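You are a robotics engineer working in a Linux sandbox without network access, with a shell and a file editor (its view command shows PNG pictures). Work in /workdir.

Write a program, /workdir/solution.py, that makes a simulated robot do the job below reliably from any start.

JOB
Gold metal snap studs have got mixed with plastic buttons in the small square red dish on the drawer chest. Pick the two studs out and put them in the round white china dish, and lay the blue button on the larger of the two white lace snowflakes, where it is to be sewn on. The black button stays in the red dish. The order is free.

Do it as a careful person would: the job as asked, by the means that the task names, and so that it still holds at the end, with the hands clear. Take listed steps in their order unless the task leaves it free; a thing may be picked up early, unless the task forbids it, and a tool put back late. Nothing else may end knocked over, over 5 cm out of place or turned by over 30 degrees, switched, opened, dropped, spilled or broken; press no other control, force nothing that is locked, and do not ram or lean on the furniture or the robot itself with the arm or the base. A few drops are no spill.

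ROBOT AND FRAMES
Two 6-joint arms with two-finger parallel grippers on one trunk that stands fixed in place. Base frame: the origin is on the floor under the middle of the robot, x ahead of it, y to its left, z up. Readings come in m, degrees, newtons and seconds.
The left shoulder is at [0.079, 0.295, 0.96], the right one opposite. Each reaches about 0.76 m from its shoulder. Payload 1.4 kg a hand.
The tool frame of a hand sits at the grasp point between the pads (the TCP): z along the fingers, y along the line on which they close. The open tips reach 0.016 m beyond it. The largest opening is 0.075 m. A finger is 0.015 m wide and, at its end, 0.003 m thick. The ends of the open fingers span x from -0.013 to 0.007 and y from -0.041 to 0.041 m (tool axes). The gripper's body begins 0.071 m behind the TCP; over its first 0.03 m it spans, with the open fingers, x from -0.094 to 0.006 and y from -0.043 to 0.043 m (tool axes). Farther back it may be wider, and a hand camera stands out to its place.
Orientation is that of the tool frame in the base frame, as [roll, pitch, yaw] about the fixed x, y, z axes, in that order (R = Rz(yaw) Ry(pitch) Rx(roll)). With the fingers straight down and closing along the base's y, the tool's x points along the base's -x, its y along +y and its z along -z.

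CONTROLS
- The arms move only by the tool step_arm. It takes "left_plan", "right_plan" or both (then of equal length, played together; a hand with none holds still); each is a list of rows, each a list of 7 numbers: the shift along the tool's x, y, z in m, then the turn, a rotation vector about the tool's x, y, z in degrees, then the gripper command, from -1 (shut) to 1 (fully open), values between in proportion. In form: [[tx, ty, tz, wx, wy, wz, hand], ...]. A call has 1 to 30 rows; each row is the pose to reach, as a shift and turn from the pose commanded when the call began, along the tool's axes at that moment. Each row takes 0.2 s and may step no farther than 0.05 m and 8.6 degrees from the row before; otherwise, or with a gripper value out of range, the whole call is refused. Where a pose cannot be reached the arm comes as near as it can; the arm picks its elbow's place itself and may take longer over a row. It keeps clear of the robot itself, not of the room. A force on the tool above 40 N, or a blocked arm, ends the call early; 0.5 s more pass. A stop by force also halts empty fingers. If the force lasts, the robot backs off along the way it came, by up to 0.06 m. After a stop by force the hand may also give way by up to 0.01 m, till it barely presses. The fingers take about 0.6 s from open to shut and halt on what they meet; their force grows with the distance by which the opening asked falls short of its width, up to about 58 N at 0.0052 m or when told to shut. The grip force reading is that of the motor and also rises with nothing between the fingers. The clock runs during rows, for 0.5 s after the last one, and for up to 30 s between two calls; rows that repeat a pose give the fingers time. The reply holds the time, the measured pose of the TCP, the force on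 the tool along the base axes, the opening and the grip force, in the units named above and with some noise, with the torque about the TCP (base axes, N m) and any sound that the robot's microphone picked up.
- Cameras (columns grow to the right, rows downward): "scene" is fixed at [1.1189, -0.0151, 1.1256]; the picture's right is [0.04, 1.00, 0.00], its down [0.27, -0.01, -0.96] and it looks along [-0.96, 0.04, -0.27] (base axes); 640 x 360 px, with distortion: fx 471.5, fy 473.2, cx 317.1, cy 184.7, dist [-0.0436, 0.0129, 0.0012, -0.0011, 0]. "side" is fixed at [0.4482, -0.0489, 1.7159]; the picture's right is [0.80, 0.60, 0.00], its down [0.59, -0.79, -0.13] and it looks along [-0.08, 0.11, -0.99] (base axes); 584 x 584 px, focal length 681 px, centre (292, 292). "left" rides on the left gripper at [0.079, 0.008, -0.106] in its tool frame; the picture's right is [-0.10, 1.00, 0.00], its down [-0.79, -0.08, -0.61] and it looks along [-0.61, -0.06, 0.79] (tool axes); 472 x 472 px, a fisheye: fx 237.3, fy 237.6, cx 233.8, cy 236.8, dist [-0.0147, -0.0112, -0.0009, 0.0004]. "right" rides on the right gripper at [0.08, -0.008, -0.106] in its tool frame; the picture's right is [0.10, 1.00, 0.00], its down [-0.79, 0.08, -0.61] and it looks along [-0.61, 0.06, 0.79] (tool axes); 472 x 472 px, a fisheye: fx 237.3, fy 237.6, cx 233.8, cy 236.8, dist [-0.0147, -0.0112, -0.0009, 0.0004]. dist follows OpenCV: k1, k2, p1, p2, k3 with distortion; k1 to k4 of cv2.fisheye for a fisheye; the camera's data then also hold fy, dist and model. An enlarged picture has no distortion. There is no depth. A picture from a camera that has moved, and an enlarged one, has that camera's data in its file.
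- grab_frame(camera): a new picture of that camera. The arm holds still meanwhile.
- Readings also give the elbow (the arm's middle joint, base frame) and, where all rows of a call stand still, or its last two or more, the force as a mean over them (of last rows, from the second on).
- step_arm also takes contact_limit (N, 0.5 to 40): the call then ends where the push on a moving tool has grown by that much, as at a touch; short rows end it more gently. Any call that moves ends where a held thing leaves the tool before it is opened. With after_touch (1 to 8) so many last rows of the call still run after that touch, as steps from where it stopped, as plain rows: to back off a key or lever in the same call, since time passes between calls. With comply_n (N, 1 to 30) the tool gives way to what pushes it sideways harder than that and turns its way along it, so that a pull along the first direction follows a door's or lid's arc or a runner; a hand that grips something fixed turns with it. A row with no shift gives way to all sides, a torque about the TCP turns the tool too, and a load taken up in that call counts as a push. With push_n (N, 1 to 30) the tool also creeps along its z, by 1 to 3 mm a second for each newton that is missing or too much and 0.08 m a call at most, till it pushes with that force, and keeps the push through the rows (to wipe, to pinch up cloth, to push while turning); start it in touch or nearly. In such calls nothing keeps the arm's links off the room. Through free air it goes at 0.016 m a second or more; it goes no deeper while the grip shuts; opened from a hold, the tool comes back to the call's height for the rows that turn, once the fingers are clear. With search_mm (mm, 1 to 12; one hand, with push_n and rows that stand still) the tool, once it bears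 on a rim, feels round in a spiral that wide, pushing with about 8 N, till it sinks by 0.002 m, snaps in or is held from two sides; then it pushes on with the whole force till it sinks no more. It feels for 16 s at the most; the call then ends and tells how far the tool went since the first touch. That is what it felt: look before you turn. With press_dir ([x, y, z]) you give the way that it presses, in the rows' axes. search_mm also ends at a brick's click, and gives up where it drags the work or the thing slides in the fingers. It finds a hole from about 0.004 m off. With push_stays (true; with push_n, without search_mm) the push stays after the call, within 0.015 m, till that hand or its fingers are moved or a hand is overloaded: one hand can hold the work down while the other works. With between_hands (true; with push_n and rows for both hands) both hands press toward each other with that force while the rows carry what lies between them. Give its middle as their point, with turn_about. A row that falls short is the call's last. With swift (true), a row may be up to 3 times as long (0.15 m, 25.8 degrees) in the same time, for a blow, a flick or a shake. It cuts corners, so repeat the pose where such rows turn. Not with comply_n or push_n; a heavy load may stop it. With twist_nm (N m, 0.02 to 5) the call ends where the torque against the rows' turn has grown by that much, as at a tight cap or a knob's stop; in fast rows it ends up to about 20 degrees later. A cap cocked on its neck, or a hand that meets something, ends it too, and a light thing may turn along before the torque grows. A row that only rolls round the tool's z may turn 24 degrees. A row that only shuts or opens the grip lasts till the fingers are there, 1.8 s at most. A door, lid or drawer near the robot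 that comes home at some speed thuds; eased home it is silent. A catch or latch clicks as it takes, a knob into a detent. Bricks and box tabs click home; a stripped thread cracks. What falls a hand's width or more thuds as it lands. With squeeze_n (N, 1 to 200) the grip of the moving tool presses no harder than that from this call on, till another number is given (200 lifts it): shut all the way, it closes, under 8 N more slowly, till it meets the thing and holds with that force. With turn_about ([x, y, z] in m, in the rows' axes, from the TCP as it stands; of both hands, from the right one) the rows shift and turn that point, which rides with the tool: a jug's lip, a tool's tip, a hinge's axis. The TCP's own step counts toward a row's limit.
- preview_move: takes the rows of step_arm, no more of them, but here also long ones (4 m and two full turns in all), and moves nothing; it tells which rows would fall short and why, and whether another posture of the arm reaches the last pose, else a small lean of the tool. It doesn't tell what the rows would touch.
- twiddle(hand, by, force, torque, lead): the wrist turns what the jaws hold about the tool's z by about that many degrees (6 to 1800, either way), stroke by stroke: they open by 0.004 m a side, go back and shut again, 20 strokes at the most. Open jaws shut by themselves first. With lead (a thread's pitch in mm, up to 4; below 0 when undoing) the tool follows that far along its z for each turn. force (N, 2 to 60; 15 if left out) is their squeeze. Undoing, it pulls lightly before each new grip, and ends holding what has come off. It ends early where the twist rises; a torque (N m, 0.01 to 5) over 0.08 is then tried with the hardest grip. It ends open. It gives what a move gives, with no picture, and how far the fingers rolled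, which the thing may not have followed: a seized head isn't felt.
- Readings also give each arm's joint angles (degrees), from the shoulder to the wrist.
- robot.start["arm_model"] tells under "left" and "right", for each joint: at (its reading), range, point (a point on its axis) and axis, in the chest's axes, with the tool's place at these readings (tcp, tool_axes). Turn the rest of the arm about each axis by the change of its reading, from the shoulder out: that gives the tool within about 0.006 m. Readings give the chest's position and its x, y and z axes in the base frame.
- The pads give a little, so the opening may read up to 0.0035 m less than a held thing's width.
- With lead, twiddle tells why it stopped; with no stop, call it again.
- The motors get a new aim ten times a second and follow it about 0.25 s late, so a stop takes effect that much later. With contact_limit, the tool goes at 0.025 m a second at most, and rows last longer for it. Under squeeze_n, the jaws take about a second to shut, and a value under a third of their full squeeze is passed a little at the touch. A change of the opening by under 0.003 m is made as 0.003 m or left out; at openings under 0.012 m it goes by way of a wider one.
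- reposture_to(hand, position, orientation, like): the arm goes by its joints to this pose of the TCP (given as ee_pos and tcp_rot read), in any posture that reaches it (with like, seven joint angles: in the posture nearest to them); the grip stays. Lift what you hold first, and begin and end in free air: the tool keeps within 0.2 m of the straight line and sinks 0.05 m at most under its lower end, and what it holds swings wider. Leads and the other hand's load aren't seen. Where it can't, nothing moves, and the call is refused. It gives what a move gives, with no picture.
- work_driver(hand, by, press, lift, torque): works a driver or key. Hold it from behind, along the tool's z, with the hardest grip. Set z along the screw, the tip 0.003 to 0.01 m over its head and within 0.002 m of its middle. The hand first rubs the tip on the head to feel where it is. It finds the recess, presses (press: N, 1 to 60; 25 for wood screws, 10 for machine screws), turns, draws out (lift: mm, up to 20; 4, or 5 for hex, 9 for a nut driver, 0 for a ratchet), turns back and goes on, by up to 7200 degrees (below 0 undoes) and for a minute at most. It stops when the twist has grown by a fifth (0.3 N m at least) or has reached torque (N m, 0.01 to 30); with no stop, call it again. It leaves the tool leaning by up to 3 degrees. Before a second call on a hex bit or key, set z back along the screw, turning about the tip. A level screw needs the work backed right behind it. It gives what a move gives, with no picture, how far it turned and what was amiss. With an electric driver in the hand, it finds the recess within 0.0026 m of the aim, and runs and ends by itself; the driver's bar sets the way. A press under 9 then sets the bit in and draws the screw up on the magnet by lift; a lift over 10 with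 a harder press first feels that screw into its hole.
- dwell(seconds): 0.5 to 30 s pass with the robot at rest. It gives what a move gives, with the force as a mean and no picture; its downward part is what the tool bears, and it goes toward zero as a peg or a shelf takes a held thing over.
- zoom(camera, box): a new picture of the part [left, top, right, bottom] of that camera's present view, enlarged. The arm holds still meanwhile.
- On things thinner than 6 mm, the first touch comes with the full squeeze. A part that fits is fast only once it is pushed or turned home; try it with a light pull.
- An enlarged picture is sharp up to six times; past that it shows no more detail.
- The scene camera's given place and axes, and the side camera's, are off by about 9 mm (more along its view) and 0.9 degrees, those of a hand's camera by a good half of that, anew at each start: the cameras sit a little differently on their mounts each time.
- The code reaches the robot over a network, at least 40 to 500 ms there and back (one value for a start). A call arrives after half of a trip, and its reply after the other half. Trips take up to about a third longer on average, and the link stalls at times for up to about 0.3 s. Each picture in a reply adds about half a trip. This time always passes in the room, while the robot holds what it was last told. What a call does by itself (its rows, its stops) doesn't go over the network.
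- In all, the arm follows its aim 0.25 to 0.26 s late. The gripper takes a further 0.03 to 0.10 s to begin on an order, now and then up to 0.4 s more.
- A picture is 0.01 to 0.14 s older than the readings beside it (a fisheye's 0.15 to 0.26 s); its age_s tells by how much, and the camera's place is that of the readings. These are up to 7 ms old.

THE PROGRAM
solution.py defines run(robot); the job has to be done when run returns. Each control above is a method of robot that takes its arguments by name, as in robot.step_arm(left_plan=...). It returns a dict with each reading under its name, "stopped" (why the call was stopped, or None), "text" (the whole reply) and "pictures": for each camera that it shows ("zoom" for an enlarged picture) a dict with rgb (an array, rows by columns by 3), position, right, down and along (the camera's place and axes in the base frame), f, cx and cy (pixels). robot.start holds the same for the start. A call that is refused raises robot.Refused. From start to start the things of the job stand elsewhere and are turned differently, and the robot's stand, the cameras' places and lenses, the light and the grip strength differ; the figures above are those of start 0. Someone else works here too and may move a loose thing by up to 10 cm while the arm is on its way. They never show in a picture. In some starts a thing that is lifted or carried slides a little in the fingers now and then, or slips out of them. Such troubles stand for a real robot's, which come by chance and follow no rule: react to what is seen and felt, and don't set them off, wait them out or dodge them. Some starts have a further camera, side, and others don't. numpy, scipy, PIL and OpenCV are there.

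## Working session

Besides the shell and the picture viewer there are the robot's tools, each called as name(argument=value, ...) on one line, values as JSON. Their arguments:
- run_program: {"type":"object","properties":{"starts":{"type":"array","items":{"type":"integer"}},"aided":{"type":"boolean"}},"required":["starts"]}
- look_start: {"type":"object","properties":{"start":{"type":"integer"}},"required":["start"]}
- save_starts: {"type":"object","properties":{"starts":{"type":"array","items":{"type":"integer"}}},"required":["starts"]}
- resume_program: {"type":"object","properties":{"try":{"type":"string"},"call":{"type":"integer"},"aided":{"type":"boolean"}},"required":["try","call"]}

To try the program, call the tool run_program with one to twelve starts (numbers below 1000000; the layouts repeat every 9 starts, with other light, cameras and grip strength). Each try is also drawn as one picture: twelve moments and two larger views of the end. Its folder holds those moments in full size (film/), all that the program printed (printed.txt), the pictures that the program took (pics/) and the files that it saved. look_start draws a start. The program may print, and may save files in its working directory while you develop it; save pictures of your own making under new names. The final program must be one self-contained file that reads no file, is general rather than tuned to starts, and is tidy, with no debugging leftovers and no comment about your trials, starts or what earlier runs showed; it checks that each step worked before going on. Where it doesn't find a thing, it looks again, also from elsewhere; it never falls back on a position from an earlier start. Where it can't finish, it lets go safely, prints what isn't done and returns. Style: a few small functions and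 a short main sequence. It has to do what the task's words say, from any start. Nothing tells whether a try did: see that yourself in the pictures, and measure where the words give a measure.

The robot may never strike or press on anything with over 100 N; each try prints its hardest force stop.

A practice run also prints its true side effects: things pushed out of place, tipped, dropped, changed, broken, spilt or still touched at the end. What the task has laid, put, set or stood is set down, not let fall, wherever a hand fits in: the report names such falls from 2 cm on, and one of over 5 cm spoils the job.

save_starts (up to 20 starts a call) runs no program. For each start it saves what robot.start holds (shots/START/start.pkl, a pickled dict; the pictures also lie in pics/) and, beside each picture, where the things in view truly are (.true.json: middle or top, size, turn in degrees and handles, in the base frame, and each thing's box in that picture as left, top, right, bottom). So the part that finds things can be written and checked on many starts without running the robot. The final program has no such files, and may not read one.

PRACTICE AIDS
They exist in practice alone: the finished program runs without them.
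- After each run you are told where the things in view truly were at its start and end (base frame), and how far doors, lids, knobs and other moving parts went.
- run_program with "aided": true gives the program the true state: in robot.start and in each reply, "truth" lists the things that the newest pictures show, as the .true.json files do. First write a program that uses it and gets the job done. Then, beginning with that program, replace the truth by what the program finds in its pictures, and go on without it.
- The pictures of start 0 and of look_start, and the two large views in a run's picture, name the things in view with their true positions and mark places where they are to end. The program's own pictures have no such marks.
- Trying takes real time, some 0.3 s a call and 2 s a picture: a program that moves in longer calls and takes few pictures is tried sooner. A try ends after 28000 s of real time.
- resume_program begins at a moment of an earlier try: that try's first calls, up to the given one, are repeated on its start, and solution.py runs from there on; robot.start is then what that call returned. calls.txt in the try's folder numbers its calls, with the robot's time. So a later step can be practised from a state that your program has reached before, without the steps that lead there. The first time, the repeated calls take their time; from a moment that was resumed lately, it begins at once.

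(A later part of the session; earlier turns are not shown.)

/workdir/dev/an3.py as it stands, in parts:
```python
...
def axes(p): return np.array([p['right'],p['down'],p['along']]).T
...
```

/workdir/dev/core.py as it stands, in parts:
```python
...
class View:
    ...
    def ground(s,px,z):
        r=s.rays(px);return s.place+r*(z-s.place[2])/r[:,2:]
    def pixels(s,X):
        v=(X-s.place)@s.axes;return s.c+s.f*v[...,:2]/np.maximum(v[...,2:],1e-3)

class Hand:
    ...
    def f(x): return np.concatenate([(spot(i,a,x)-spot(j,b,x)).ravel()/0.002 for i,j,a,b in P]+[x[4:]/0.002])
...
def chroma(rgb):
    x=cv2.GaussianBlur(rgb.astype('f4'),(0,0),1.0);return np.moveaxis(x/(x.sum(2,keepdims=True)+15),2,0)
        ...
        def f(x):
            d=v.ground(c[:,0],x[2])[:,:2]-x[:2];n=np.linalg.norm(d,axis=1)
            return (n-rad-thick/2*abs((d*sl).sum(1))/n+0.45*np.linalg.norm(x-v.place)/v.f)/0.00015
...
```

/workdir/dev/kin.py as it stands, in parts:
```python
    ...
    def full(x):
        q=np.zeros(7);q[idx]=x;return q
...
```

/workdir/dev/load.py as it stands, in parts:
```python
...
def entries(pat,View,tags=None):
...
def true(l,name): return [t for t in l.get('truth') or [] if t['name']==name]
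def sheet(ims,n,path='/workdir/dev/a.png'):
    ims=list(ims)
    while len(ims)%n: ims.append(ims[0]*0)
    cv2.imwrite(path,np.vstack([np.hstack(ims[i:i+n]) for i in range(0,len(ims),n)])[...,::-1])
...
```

View /workdir/dev/a.png

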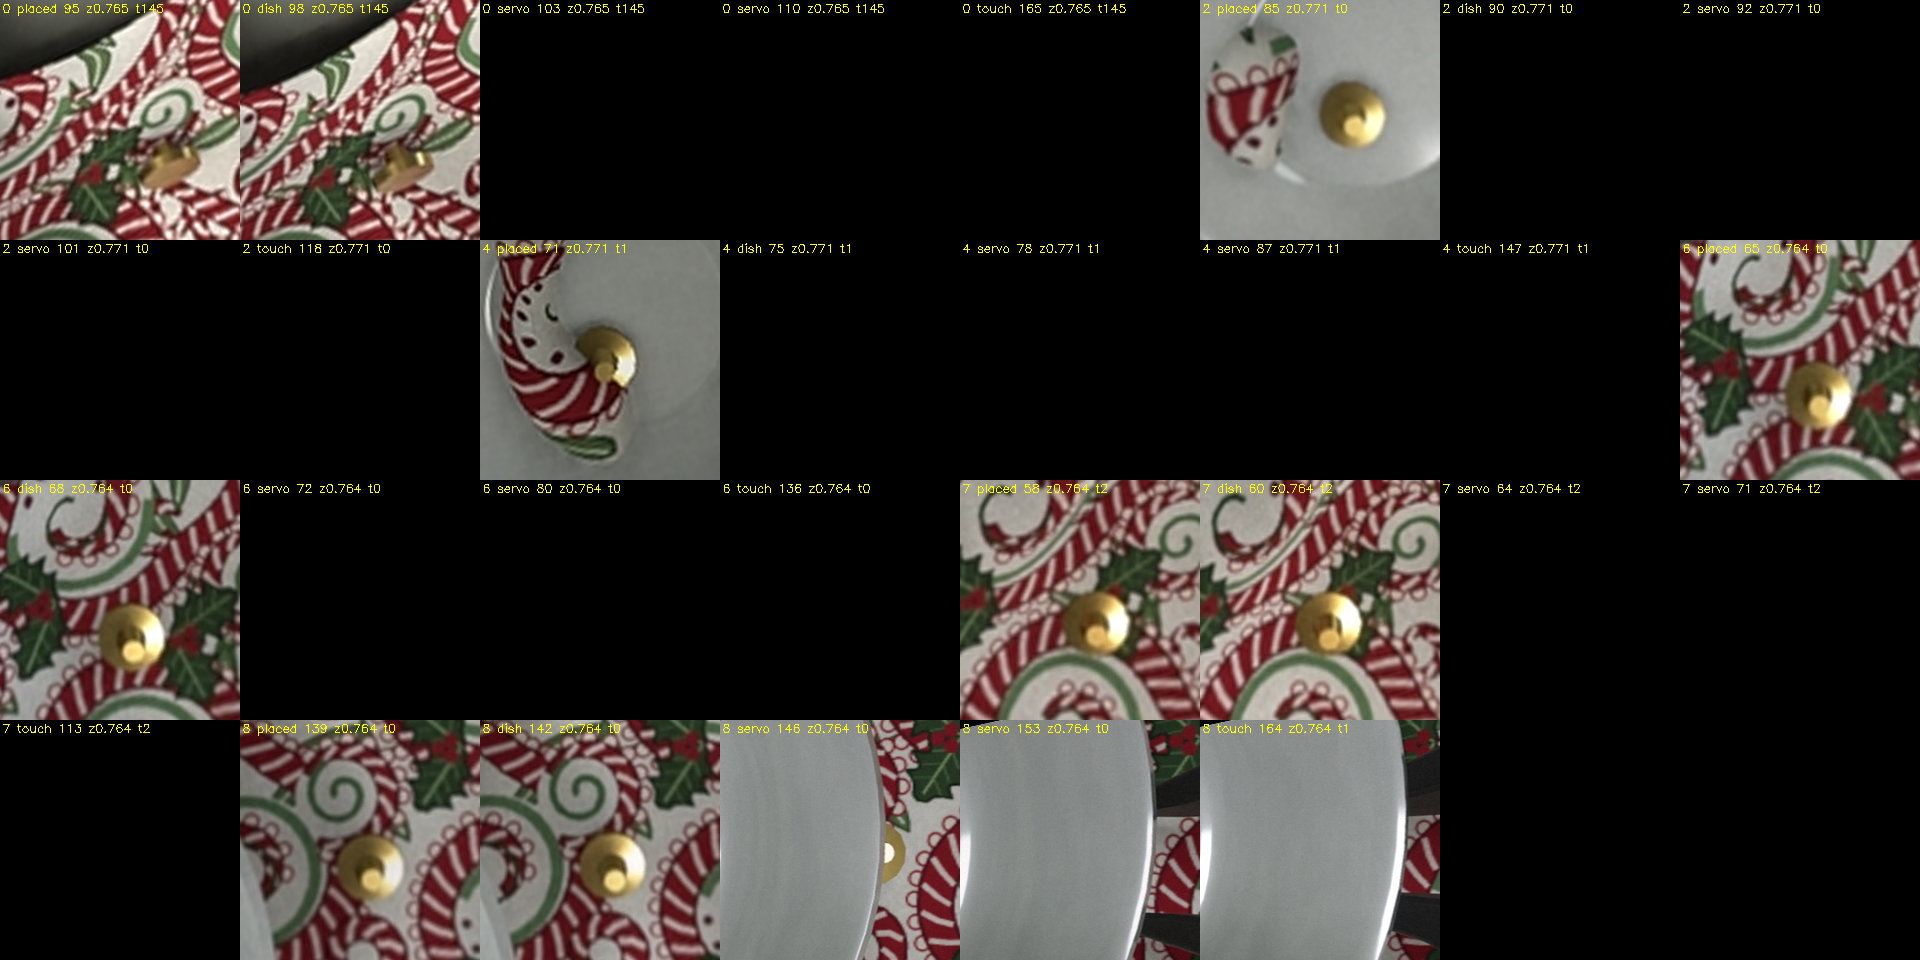

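```bash
cd /workdir && for s in 0 2 4 6 7 8; do echo == $s; awk '/^l /{f=1} {a[NR]=$0} /RESULT button/{r=NR} END{for(i=r-7;i<=NR;i++) print a[i]}' runs/005_start$s/notes.txt | grep '^l' | sed -E 's/.*want \[ *([-0-9.]+) +([-0-9.]+) +([-0-9.]+) *\] moved \[ *([-0-9.]+) +([-0-9.]+) .* at \[ *[-0-9.]+ +[-0-9.]+ +([-0-9.]+) *\] F \[.*, .*, (.*)\] gap ([0-9.]+).*/w\3 z\6 F\7 d(\4,\5) |/' | tr '\n' ' '; echo; done
```

```text
== 0
w0. z766.5 F2.1 d(-0.3,-0.5) | w22.1 z767.9 F-0.8 d(-2.4,2.3) | w20.8 z782.9 F-2.0 d(-1.4,1.) | w5.8 z792.5 F-0.9 d(1.8,-1.6) | w-4.7 z790.1 F-0.9 d(8.7,126.) | w-6.9 z784.1 F-1.9 d(14.,131.5) | w-12. z780.1 F1.6 d(2.4,-1.4) | w-8. z770.5 F0.5 d(-5.4,1.1) | w-3. z767.8 F0.1 d(-0.8,0.3) | w-3. z766.4 F1.6 d(3.8,-1.1) | w-3. z765.5 F1.6 d(0.4,-0.) | w-3. z764.3 F3.0 d(0.1,0.2) | w-3. z764.1 F3.1 d(0.3,-0.2) | w0. z764.8 F2.1 d(0.7,-0.4) | w28.3 z773.1 F-1.7 d(-6.9,0.8) | w20.1 z795.2 F-1.8 d(2.3,-1.2) | w74.9 z873.5 F0.3 d(-24.2,4.5) | w96.5 z969.6 F-1.2 d(-149.5,55.7) | 
== 2
w-3. z764.6 F3.3 d(0.4,-0.5) | w0. z764.5 F4.6 d(3.8,-1.8) | w22.1 z766.6 F-1.7 d(0.,-0.1) | w20. z786.9 F-1.0 d(-0.4,-0.3) | w-3.4 z786.2 F-1.6 d(1.1,99.8) | w-6. z781.7 F-2.6 d(1.1,105.5) | w-12. z777.9 F2.0 d(7.,-1.6) | w-8.8 z767. F1.3 d(-5.6,1.4) | w-3. z764.6 F2.9 d(0.1,-0.2) | w-3. z763.9 F3.5 d(0.1,-0.9) | w-3. z763.5 F6.5 d(0.6,-0.3) | w-3. z763.5 F5.6 d(1.2,0.2) | w0. z763.5 F6.6 d(1.5,-0.9) | w26.6 z773.6 F-1.9 d(-1.4,0.7) | w16.5 z790.5 F-1.8 d(-1.9,-0.3) | w76.7 z869.4 F-0.2 d(-22.2,8.3) | w100.6 z970.8 F-2.5 d(-103.2,101.7) | 
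== 4
w-3. z766.2 F3.6 d(-0.5,0.5) | w0. z766.2 F3.0 d(-0.,-0.3) | w22. z770.9 F-1.1 d(-2.8,2.3) | w17.3 z788.6 F-1.5 d(-0.2,0.3) | w-1.3 z786. F-1.8 d(-0.,98.1) | w0. z786.1 F-1.2 d(4.6,96.8) | w-11.1 z783.9 F1.2 d(0.7,0.6) | w-8.9 z775.7 F1.0 d(-2.7,0.8) | w-3. z773.3 F1.4 d(0.5,0.7) | w-3. z771. F1.4 d(0.9,-0.5) | w-3. z767.6 F0.8 d(-1.4,0.2) | w-3. z765. F1.2 d(-0.4,0.1) | w-3. z763.9 F2.7 d(0.,0.2) | w-3. z762.8 F3.7 d(-0.1,0.1) | w0. z763.9 F0.3 d(-0.2,-0.4) | w32.1 z776.5 F-1.7 d(1.1,0.2) | w19.5 z797.1 F-2.0 d(-0.4,0.4) | w75.9 z877.1 F0.7 d(-22.8,9.1) | w92.9 z969.6 F-2.3 d(-151.1,148.) | 
== 6
w-3. z767.5 F2.9 d(-0.2,0.1) | w0. z767.4 F2.2 d(-0.3,-0.2) | w22.1 z770. F-0.2 d(-3.,1.7) | w19.5 z792.6 F-1.6 d(0.9,-0.7) | w-4.9 z785.6 F-0.7 d(4.2,123.) | w-2.8 z782.3 F-1.8 d(8.9,125.3) | w-10.5 z780.7 F0.9 d(2.5,-0.4) | w-9. z774.2 F0.8 d(-3.1,0.2) | w-3. z769.2 F1.8 d(-2.3,0.5) | w-3. z765.6 F1.5 d(0.2,0.4) | w-3. z765. F1.3 d(2.6,-0.8) | w-3. z763.9 F3.7 d(0.8,0.1) | w-3. z763.6 F4.5 d(0.1,0.4) | w0. z765. F0.8 d(0.2,-0.6) | w27.8 z775.7 F-1.4 d(-0.6,1.4) | w17.1 z791.5 F-1.7 d(-1.7,0.5) | w78.2 z873.3 F0.4 d(-23.,6.1) | w96.7 z969.9 F-2.0 d(-151.,101.2) | 
== 7
w-3. z765.1 F3.2 d(0.,0.) | w0. z765.3 F3.1 d(-0.1,-0.5) | w21.8 z768. F-0.3 d(-3.4,2.5) | w19.2 z786.6 F-0.7 d(0.3,-1.4) | w-0.9 z787.5 F-1.3 d(4.4,102.1) | w-2.7 z783.7 F-0.7 d(10.2,107.4) | w-10. z782.7 F1.7 d(3.2,-2.6) | w-9. z772.5 F0.5 d(-4.3,2.4) | w-3. z770.9 F2.5 d(0.,-1.) | w-3. z765.8 F0.7 d(-2.3,0.4) | w-3. z764. F2.9 d(0.5,0.3) | w-3. z763.7 F3.2 d(1.9,-1.) | w-3. z763.4 F5.0 d(0.9,-0.1) | w0. z764.5 F1.0 d(0.3,0.1) | w30.3 z778.4 F-0.6 d(2.5,-2.5) | w16.3 z797.1 F-1.0 d(3.7,-1.) | w74.6 z873.3 F0.2 d(-34.,14.) | w96.7 z967.5 F-2.0 d(-98.1,148.4) | 
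== 8
w0. z772.9 F2.0 d(0.2,-0.6) | w22.2 z776.7 F-0.5 d(-0.8,1.2) | w18.4 z790.3 F-1.9 d(-0.3,0.8) | w4.8 z794.6 F-1.4 d(-0.2,0.3) | w-7.5 z791.8 F-1.2 d(2.4,105.9) | w-12.1 z780.1 F-0.8 d(-0.1,106.3) | w-11.5 z778.6 F1.2 d(1.5,-1.1) | w-10. z769. F1.2 d(-1.7,1.4) | w-3. z768.1 F2.4 d(-0.2,0.1) | w-3. z767.6 F4.1 d(0.1,-0.1) | w-3. z766.6 F4.4 d(0.2,-0.2) | w0. z766.5 F3.5 d(1.,-0.5) | w23.1 z771.1 F-2.5 d(0.6,0.2) | w18.5 z790.4 F-1.2 d(-0.,0.6) | w76.2 z869. F-0.7 d(-27.8,11.4) | w101. z968.3 F-1.6 d(-146.5,148.5) | 
```

```bash
cd /workdir && cat > dev/t2.py <<'E'
import sys;sys.path.insert(0,'dev')
from core import *
from load import *
def top(v,c,half,res):
    g=np.arange(-half,half,res);G=np.stack([*np.meshgrid(c[0]+g,c[1]+g,indexing='ij'),np.full((len(g),)*2,c[2])],-1)
    return cv2.remap(v.rgb,v.pixels(G).astype('f4'),None,cv2.INTER_CUBIC)
ims=[]
for k,(l,v) in enumerate(entries('runs/005_start[046]',View,['survey'])):
    if k%8 not in (3,5): continue
    im=top(v,np.r_[v.ground([236,330],0.76)[0]],0.16,0.001)[:320,:320]
    r,g,b=chroma(im)
    ims.append(im)
    ims.append(np.dstack([np.clip((r-g)*600,0,255),np.clip(128+(b-g)*2000,0,255),0*r]).astype('u1'))
    w=np.log(im.min(2)+15.).astype('f4');d=w-cv2.GaussianBlur(w,(0,0),3)
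    ims.append(np.dstack([np.clip(128+127*np.tanh(d/0.08),0,255)]*3).astype('u1'))
sheet(ims,6)
E
python dev/t2.py
```

```text
(no output)
```

View /workdir/dev/a.png

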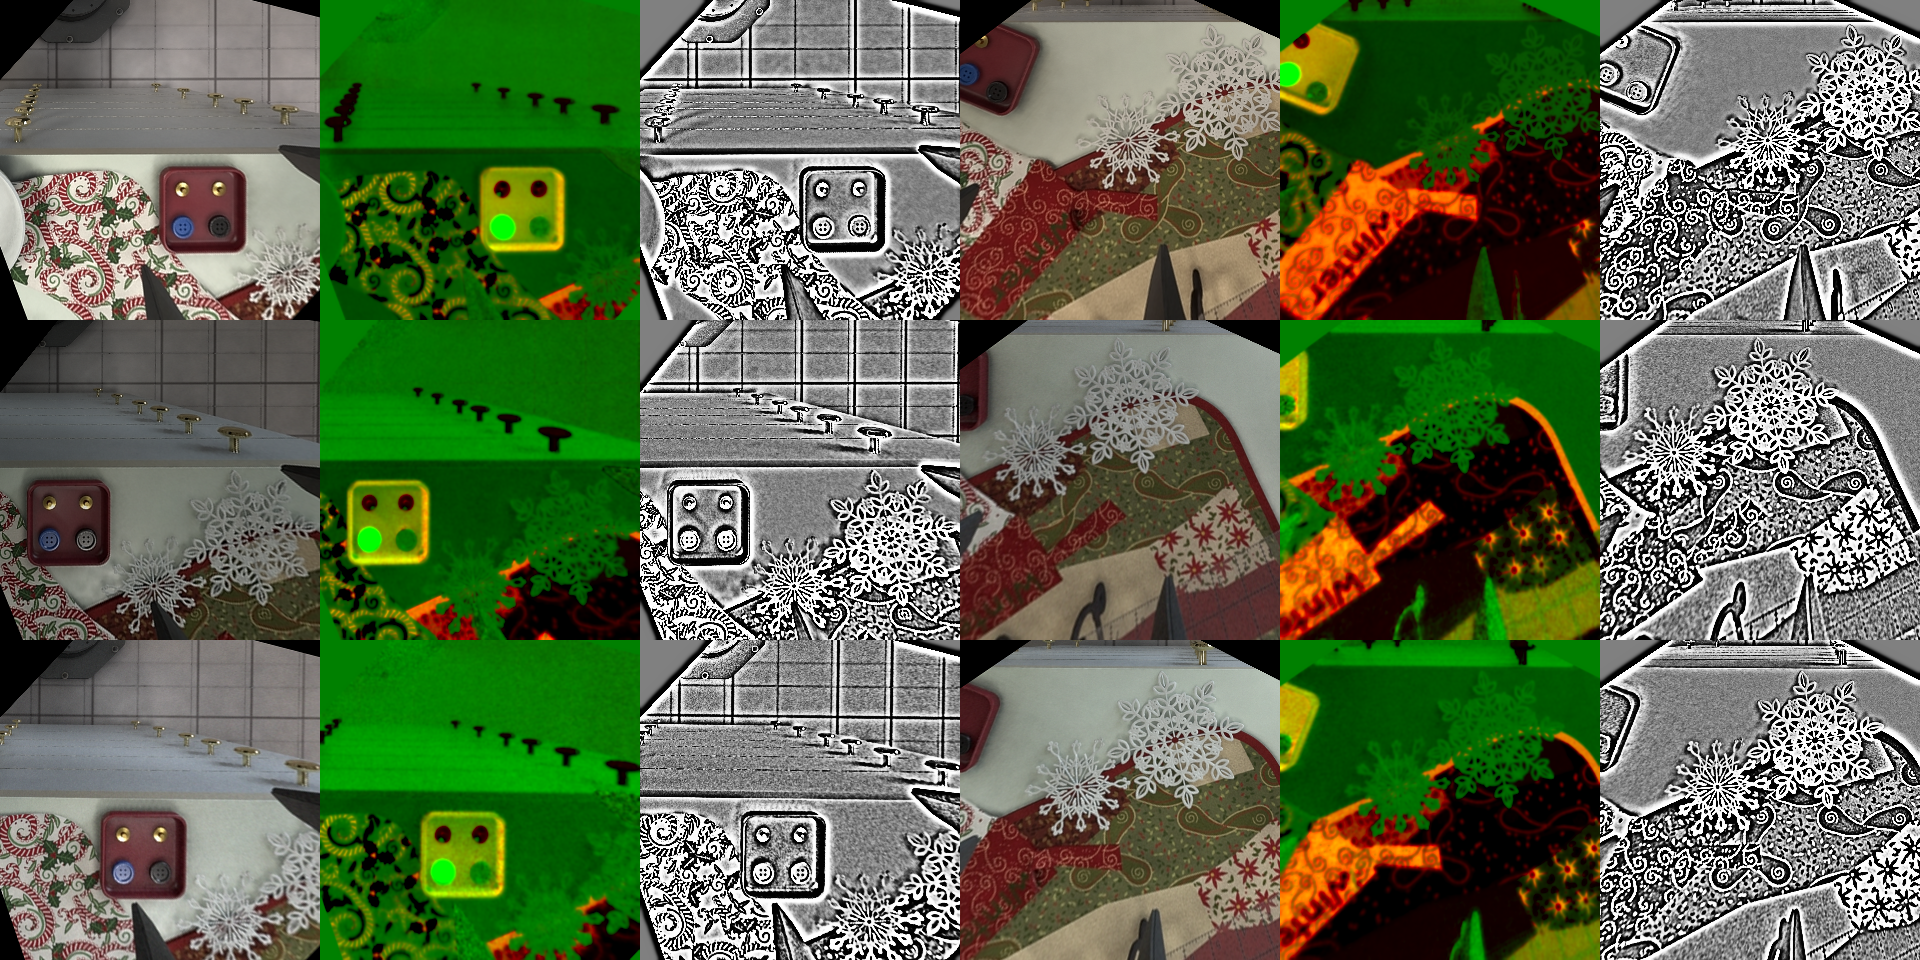

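```bash
cd /workdir && cat > dev/percep.py <<'E'
from collections import namedtuple
import cv2
import numpy as np
from scipy.optimize import least_squares
from scipy.spatial.transform import Rotation as Rot
UP=np.array([0,0,1.])
def spin(a): return Rot.from_euler('z',a,degrees=True).as_matrix()
Spot=namedtuple('Spot','quality centre yaw',defaults=(0.0,))
TRAY_HALF,TRAY_CORNER,TRAY_WALL,TRAY_RIM,TRAY_FLOOR=0.040,0.013,0.003,0.013,0.005
BOWL_RADIUS,BOWL_RIM,BOWL_FLOOR=0.059,0.039,0.009
FLAKE_RADIUS=0.069
class View:
    def rays(s,px):
        px=np.atleast_2d(px);return np.c_[(px-s.c)/s.f,np.ones(len(px))]@s.axes.T
    def ground(s,px,z):
        r=s.rays(px);return s.place+r*(z-s.place[2])/np.minimum(r[:,2:],-0.01)
    def pixels(s,X):
        v=(X-s.place)@s.axes;return s.c+s.f*v[...,:2]/np.maximum(v[...,2:],1e-3)
    def from_above(s,z):
        h,w=s.rgb.shape[:2]
        points=s.ground([w/2,h*0.6],z)[0]+grid(200)
        return cv2.remap(s.rgb,s.pixels(points).astype('f4'),None,cv2.INTER_LINEAR),points
def grid(half):
    x,y=np.mgrid[-half:half+1,-half:half+1]*0.001
    return np.dstack([x,y,0*x])
def blur(a,s): return cv2.GaussianBlur(a.astype('f4'),(0,0),s)
def mean_over(a,kernel): return cv2.filter2D(a.astype('f4'),-1,(kernel/abs(kernel).sum()).astype('f4'),borderType=cv2.BORDER_CONSTANT)
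def peak(score,points,yaw=0.0):
    at=np.unravel_index(score.argmax(),score.shape);return Spot(float(score[at]),points[at],yaw)
def best(spots): return max(spots,key=lambda s:s.quality,default=None)
def chroma(rgb):
    x=blur(rgb,1);return np.moveaxis(x/(x.sum(2,keepdims=True)+15),2,0)
def flat(d): return np.linalg.norm(d[...,:2],axis=-1)
def beyond_tray(points,centre,yaw):
    e=abs(((points-centre)@spin(yaw))[...,:2])-(TRAY_HALF-TRAY_CORNER)
    return flat(np.maximum(e,0))+np.minimum(e.max(-1),0)-TRAY_CORNER
def red(rgb):
    r,g,b=chroma(rgb);return (r-g>0.13)&(b-g>-0.03)
def outlines(mask):
    return [c[:,0] for c in cv2.findContours(mask.astype('u1'),cv2.RETR_LIST,cv2.CHAIN_APPROX_NONE)[0] if len(c)>=20 and cv2.contourArea(c,True)<0]
def find_tray(view,table):
    image,points=view.from_above(table+TRAY_RIM/2);mask=red(image);spots=[]
    for yaw in range(0,90,10):
        d=beyond_tray(grid(70),0,yaw)
        spots.append(peak(mean_over(mask,abs(d+0.006)<0.004)-mean_over(mask,abs(d-0.008)<0.004),points,yaw))
    rough=best(spots)
    if rough.quality<0.4: return None
    edge=np.vstack(outlines(red(view.rgb)))
    edge=edge[abs(beyond_tray(view.ground(edge,rough.centre[2]),rough.centre,rough.yaw))<0.009]
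    def misfit(x):
        rim=beyond_tray(view.ground(edge,x[2]+TRAY_RIM-0.001),x[:3],x[3]*1000)
        foot=beyond_tray(view.ground(edge,x[2]+0.002),x[:3],x[3]*1000)
        return np.minimum(rim,foot)
    x=np.r_[rough.centre[:2],table,rough.yaw/1000]
    for scale in (0.002,0.0005):
        x=least_squares(lambda x:misfit(x)/scale,x,loss='cauchy',x_scale=0.001).x
    d=view.ground(edge[abs(misfit(x))<0.001],x[2]+TRAY_RIM/2)-x[:3]
    cover=len(set(np.degrees(np.arctan2(d[:,1],d[:,0]))//3))/120
    return Spot((rough.quality,cover),x[:3],x[3]*1000)
def find_bowl(view,table):
    image,points=view.from_above(table+BOWL_RIM)
    light=np.log(blur(image.min(2),1)+10);gx,gy=np.gradient(light);slope=gx+1j*gy
    edge=slope**2/(abs(slope)**2+0.01**2)
    d=grid(70);r=flat(d);turn=2*np.arctan2(d[...,1],d[...,0])
    rings=[]
    for R in (BOWL_RADIUS-0.003,BOWL_RADIUS,BOWL_RADIUS+0.003):
        ring=abs(r-R)<0.002
        rings.append((mean_over(edge.real,ring*np.cos(turn))+mean_over(edge.imag,ring*np.sin(turn)))*2/np.pi)
    white=(np.ptp(chroma(image),axis=0)<0.07)&(light>np.percentile(light[image.max(2)>0],90)-0.6)
    return peak(np.max(rings,0)*mean_over(white,abs(r-0.04)<0.012)**2,points)
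def find_flake(view,table):
    image,points=view.from_above(table+0.003)
    light=np.log(image.min(2)+15.);lace=blur(np.tanh((blur(light,0.7)-blur(light,3))/0.08),0.7)
    pad=np.pad(lace,70);n=len(lace);alike=np.zeros_like(lace);total=np.zeros_like(lace)
    for u in range(1,66,2):
        for v in range(1,66,2):
            if 25<np.hypot(u,v)<62:
                q=[pad[70+a:70+a+n,70+b:70+b+n] for a,b in((u,v),(-v,u),(-u,-v),(v,-u))]
                alike+=(q[0]+q[2])*(q[1]+q[3]);total+=4
    return peak(alike/total/0.25,points)
E
cat > dev/t3.py <<'E'
import sys,time;sys.path.insert(0,'dev')
from percep import *
from load import *
np.set_printoptions(precision=0,suppress=True)
for l,v in entries('runs/005_start*',View,['survey','dish','placed','goal']):
    out=[]
    for f,name in((find_tray,'stud dish'),(find_bowl,'bead dish'),(find_flake,'large lace snowflake')):
        if (f is find_bowl and l['side']=='left') or (f is find_flake and l['side']=='right'): continue
        t0=time.time();s=f(v,0.757);dt=time.time()-t0;t=true(l,name)
        if s is None: out.append('%-34s'%'-');continue
        e=(s.centre-t[0]['centre'])*1000 if t else np.ones(3)*999
        out.append('%-34s'%('%s %s'%(' '.join('%.2f'%q for q in np.atleast_1d(s.quality)),('%d,%d z%.0f y%.0f'%(e[0],e[1],s.centre[2]*1000,(s.yaw-t[0]['yaw']+45)%90-45) if f is find_tray else '%d,%d'%tuple(e[:2])) if flat(e)<30 else 'XX')))
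    print(l['run'],l['side'][0],l['tag'][:4],*out,sep=' ')
E
python dev/t3.py | sed -E 's/ +/ /g' | paste - - - | column -t -s$'\t'
```

```text
bash: column: command not found
```

```bash
cd /workdir && nproc && time python dev/t3.py | sed -E 's/ +/ /g' | paste -d'|' - - - 
```

```text
2
0 r surv - 0.74 2,2 |0 r surv - 0.71 1,8 |0 r surv 0.89 0.79 5,24 z746 y0 0.66 -2,14 
0 r surv 1.00 0.88 5,24 z748 y0 0.22 XX |0 r dish 0.94 0.88 1,23 z759 y-0 0.16 XX |0 r dish 0.89 0.90 1,22 z761 y-1 0.20 XX 
0 r goal 0.44 0.32 XX 0.66 5,11 |0 r goal 0.41 0.44 XX 0.59 8,8 |0 r plac - 0.13 XX 
0 r dish - 0.15 XX |0 r dish - 0.13 XX |0 r dish - 0.12 XX 
0 l surv 0.53 0.41 XX 0.98 4,-2 |0 l surv 0.78 0.66 6,-12 z749 y0 0.98 4,-3 |0 l surv 0.99 0.94 6,-10 z752 y0 0.59 XX 
0 l surv 0.99 0.98 6,-9 z754 y0 0.56 XX |0 l dish 0.99 0.97 5,-7 z758 y0 0.59 XX |0 l goal - 0.86 6,0 
0 l goal - 0.56 7,-1 |0 l plac - 1.02 6,-1 |2 r surv - 0.63 4,3 
2 r surv 0.58 0.56 0,19 z742 y0 0.51 3,2 |2 r surv 1.00 0.81 -3,12 z749 y0 0.22 XX |2 r surv 1.00 0.90 -2,11 z750 y0 0.21 XX 
2 r dish 0.98 0.86 1,15 z754 y1 0.14 XX |2 r goal - 0.55 0,5 |2 r goal - 0.37 2,1 
2 r plac - 0.66 0,5 |2 r dish 0.98 0.85 2,17 z751 y0 0.21 XX |2 r goal - 0.69 0,5 
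2 r goal - 0.34 1,3 |2 r plac - 0.68 0,6 |2 l surv 0.43 0.19 XX 0.99 0,-1 
2 l surv 0.50 0.23 XX 0.87 0,-2 |2 l surv 1.00 0.99 -3,-8 z751 y-1 0.62 XX |2 l surv 1.00 1.00 -3,-8 z751 y-1 0.73 XX 
2 l dish 0.99 0.96 -1,-7 z757 y-2 0.74 XX |2 l goal 0.52 0.26 XX 0.95 0,-3 |2 l goal - 0.55 4,-4 
2 l plac - 0.80 3,-5 |4 r surv - 0.78 0,-2 |4 r surv 0.96 0.92 3,10 z746 y-0 0.40 2,5 
4 r surv 0.98 0.93 4,6 z748 y-0 0.24 XX |4 r surv 0.89 0.79 4,3 z752 y-0 0.31 XX |4 r dish 0.85 0.89 7,6 z752 y-0 0.16 XX 
4 r goal 0.47 0.23 XX 0.66 0,3 |4 r goal 0.43 0.34 XX 0.35 1,-1 |4 r plac - 0.66 0,0 
4 r dish 0.95 0.88 8,9 z749 y-0 0.16 XX |4 r dish 0.96 0.88 8,8 z750 y-1 0.20 XX |4 r goal 0.48 0.29 XX 0.74 -1,0 
4 r goal 0.42 0.27 XX 0.31 -1,-1 |4 r plac - 0.64 0,0 |4 l surv 0.43 0.15 XX 0.86 3,0 
4 l surv 0.53 0.37 XX 0.97 3,-1 |4 l surv 0.99 0.95 6,-8 z752 y-0 0.98 4,-2 |4 l surv 0.99 0.93 8,-7 z751 y0 0.49 XX 
4 l dish 0.98 0.98 7,-2 z756 y0 0.65 XX |4 l goal 0.40 0.12 XX 0.92 5,1 |4 l goal 0.47 0.45 15,-22 z744 y-1 0.57 4,0 
4 l plac 0.51 0.48 6,-5 z753 y-0 0.87 4,1 |6 r surv 0.43 0.43 XX 0.83 3,1 |6 r surv 0.82 0.79 10,21 z746 y-1 0.84 2,7 
6 r surv 0.95 0.93 9,20 z749 y-1 0.23 XX |6 r surv 0.83 0.86 9,19 z751 y-1 0.28 XX |6 r dish 0.87 0.89 9,17 z759 y-1 0.21 XX 
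6 r goal 0.43 0.35 XX 0.71 3,6 |6 r goal 0.42 0.13 XX 0.70 6,1 |6 r plac - 0.27 1,18 
6 r dish - 0.18 XX |6 r dish - 0.17 XX |6 r dish - 0.17 XX 
6 r dish - 0.17 XX |6 l surv 0.46 0.28 XX 0.94 5,-3 |6 l surv 0.53 0.26 19,18 z749 y-1 1.04 5,-4 
6 l surv 0.99 0.93 6,-13 z751 y-0 0.78 5,-5 |6 l surv 0.98 0.97 6,-13 z753 y0 0.54 XX |6 l dish 0.96 0.96 4,-7 z758 y0 0.56 XX 
6 l goal - 0.95 5,-1 |6 l goal - 0.54 5,-3 |6 l plac - 0.92 7,-2 
7 r surv - 0.50 3,1 |7 r surv 0.76 0.65 2,15 z750 y-0 0.23 XX |7 r surv 0.97 0.95 0,14 z755 y-0 0.27 XX 
7 r surv 0.97 0.97 0,14 z757 y-0 0.26 XX |7 r dish 0.89 0.88 6,17 z758 y-1 0.21 XX |7 r goal 0.43 0.34 XX 0.73 4,5 
7 r goal 0.49 0.25 XX 0.70 4,0 |7 r plac - 0.18 XX |7 r dish - 0.15 XX 
7 r dish - 0.14 XX |7 r dish - 0.14 XX |7 r dish - 0.14 XX 
7 l surv 0.46 0.53 XX 0.45 1,-2 |7 l surv 0.50 0.26 XX 0.99 2,-3 |7 l surv 1.00 0.97 2,-11 z750 y-1 1.02 3,-4 
7 l surv 1.00 0.97 2,-10 z751 y-1 0.76 XX |7 l dish 0.99 0.94 0,-10 z755 y-1 0.82 XX |7 l goal - 1.03 4,-1 
7 l goal 0.43 0.42 6,-18 z750 y-2 0.54 3,-4 |7 l plac - 0.33 5,-3 |8 r surv - 0.76 2,0 
8 r surv 0.99 0.90 3,13 z749 y-0 0.74 1,5 |8 r surv 1.00 0.92 3,13 z749 y0 0.31 XX |8 r surv 0.91 0.82 3,12 z751 y-0 0.25 XX 
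8 r dish 0.87 0.84 7,13 z756 y-0 0.21 XX |8 r dish 0.92 0.85 6,15 z755 y0 0.23 XX |8 r goal 0.42 0.35 XX 0.75 4,4 
8 r goal - 0.77 3,0 |8 r plac - 0.30 4,2 |8 r dish - 0.27 XX 
8 r dish - 0.31 XX |8 r dish - 0.36 XX |8 l surv 0.50 0.23 XX 0.90 6,-7 
8 l surv 0.50 0.57 8,-20 z752 y0 0.89 6,-10 |8 l surv 0.96 0.96 7,-22 z755 y0 1.00 7,-13 |8 l surv 0.98 0.91 7,-24 z755 y1 0.59 XX 
8 l dish 0.86 0.88 3,-19 z764 y1 0.68 XX |8 l goal - 0.91 10,-9 |8 l goal - 0.44 12,-13 
8 l plac - 0.45 13,-13 ||
real	0m50.001s
user	0m49.290s
sys	0m1.243s
```

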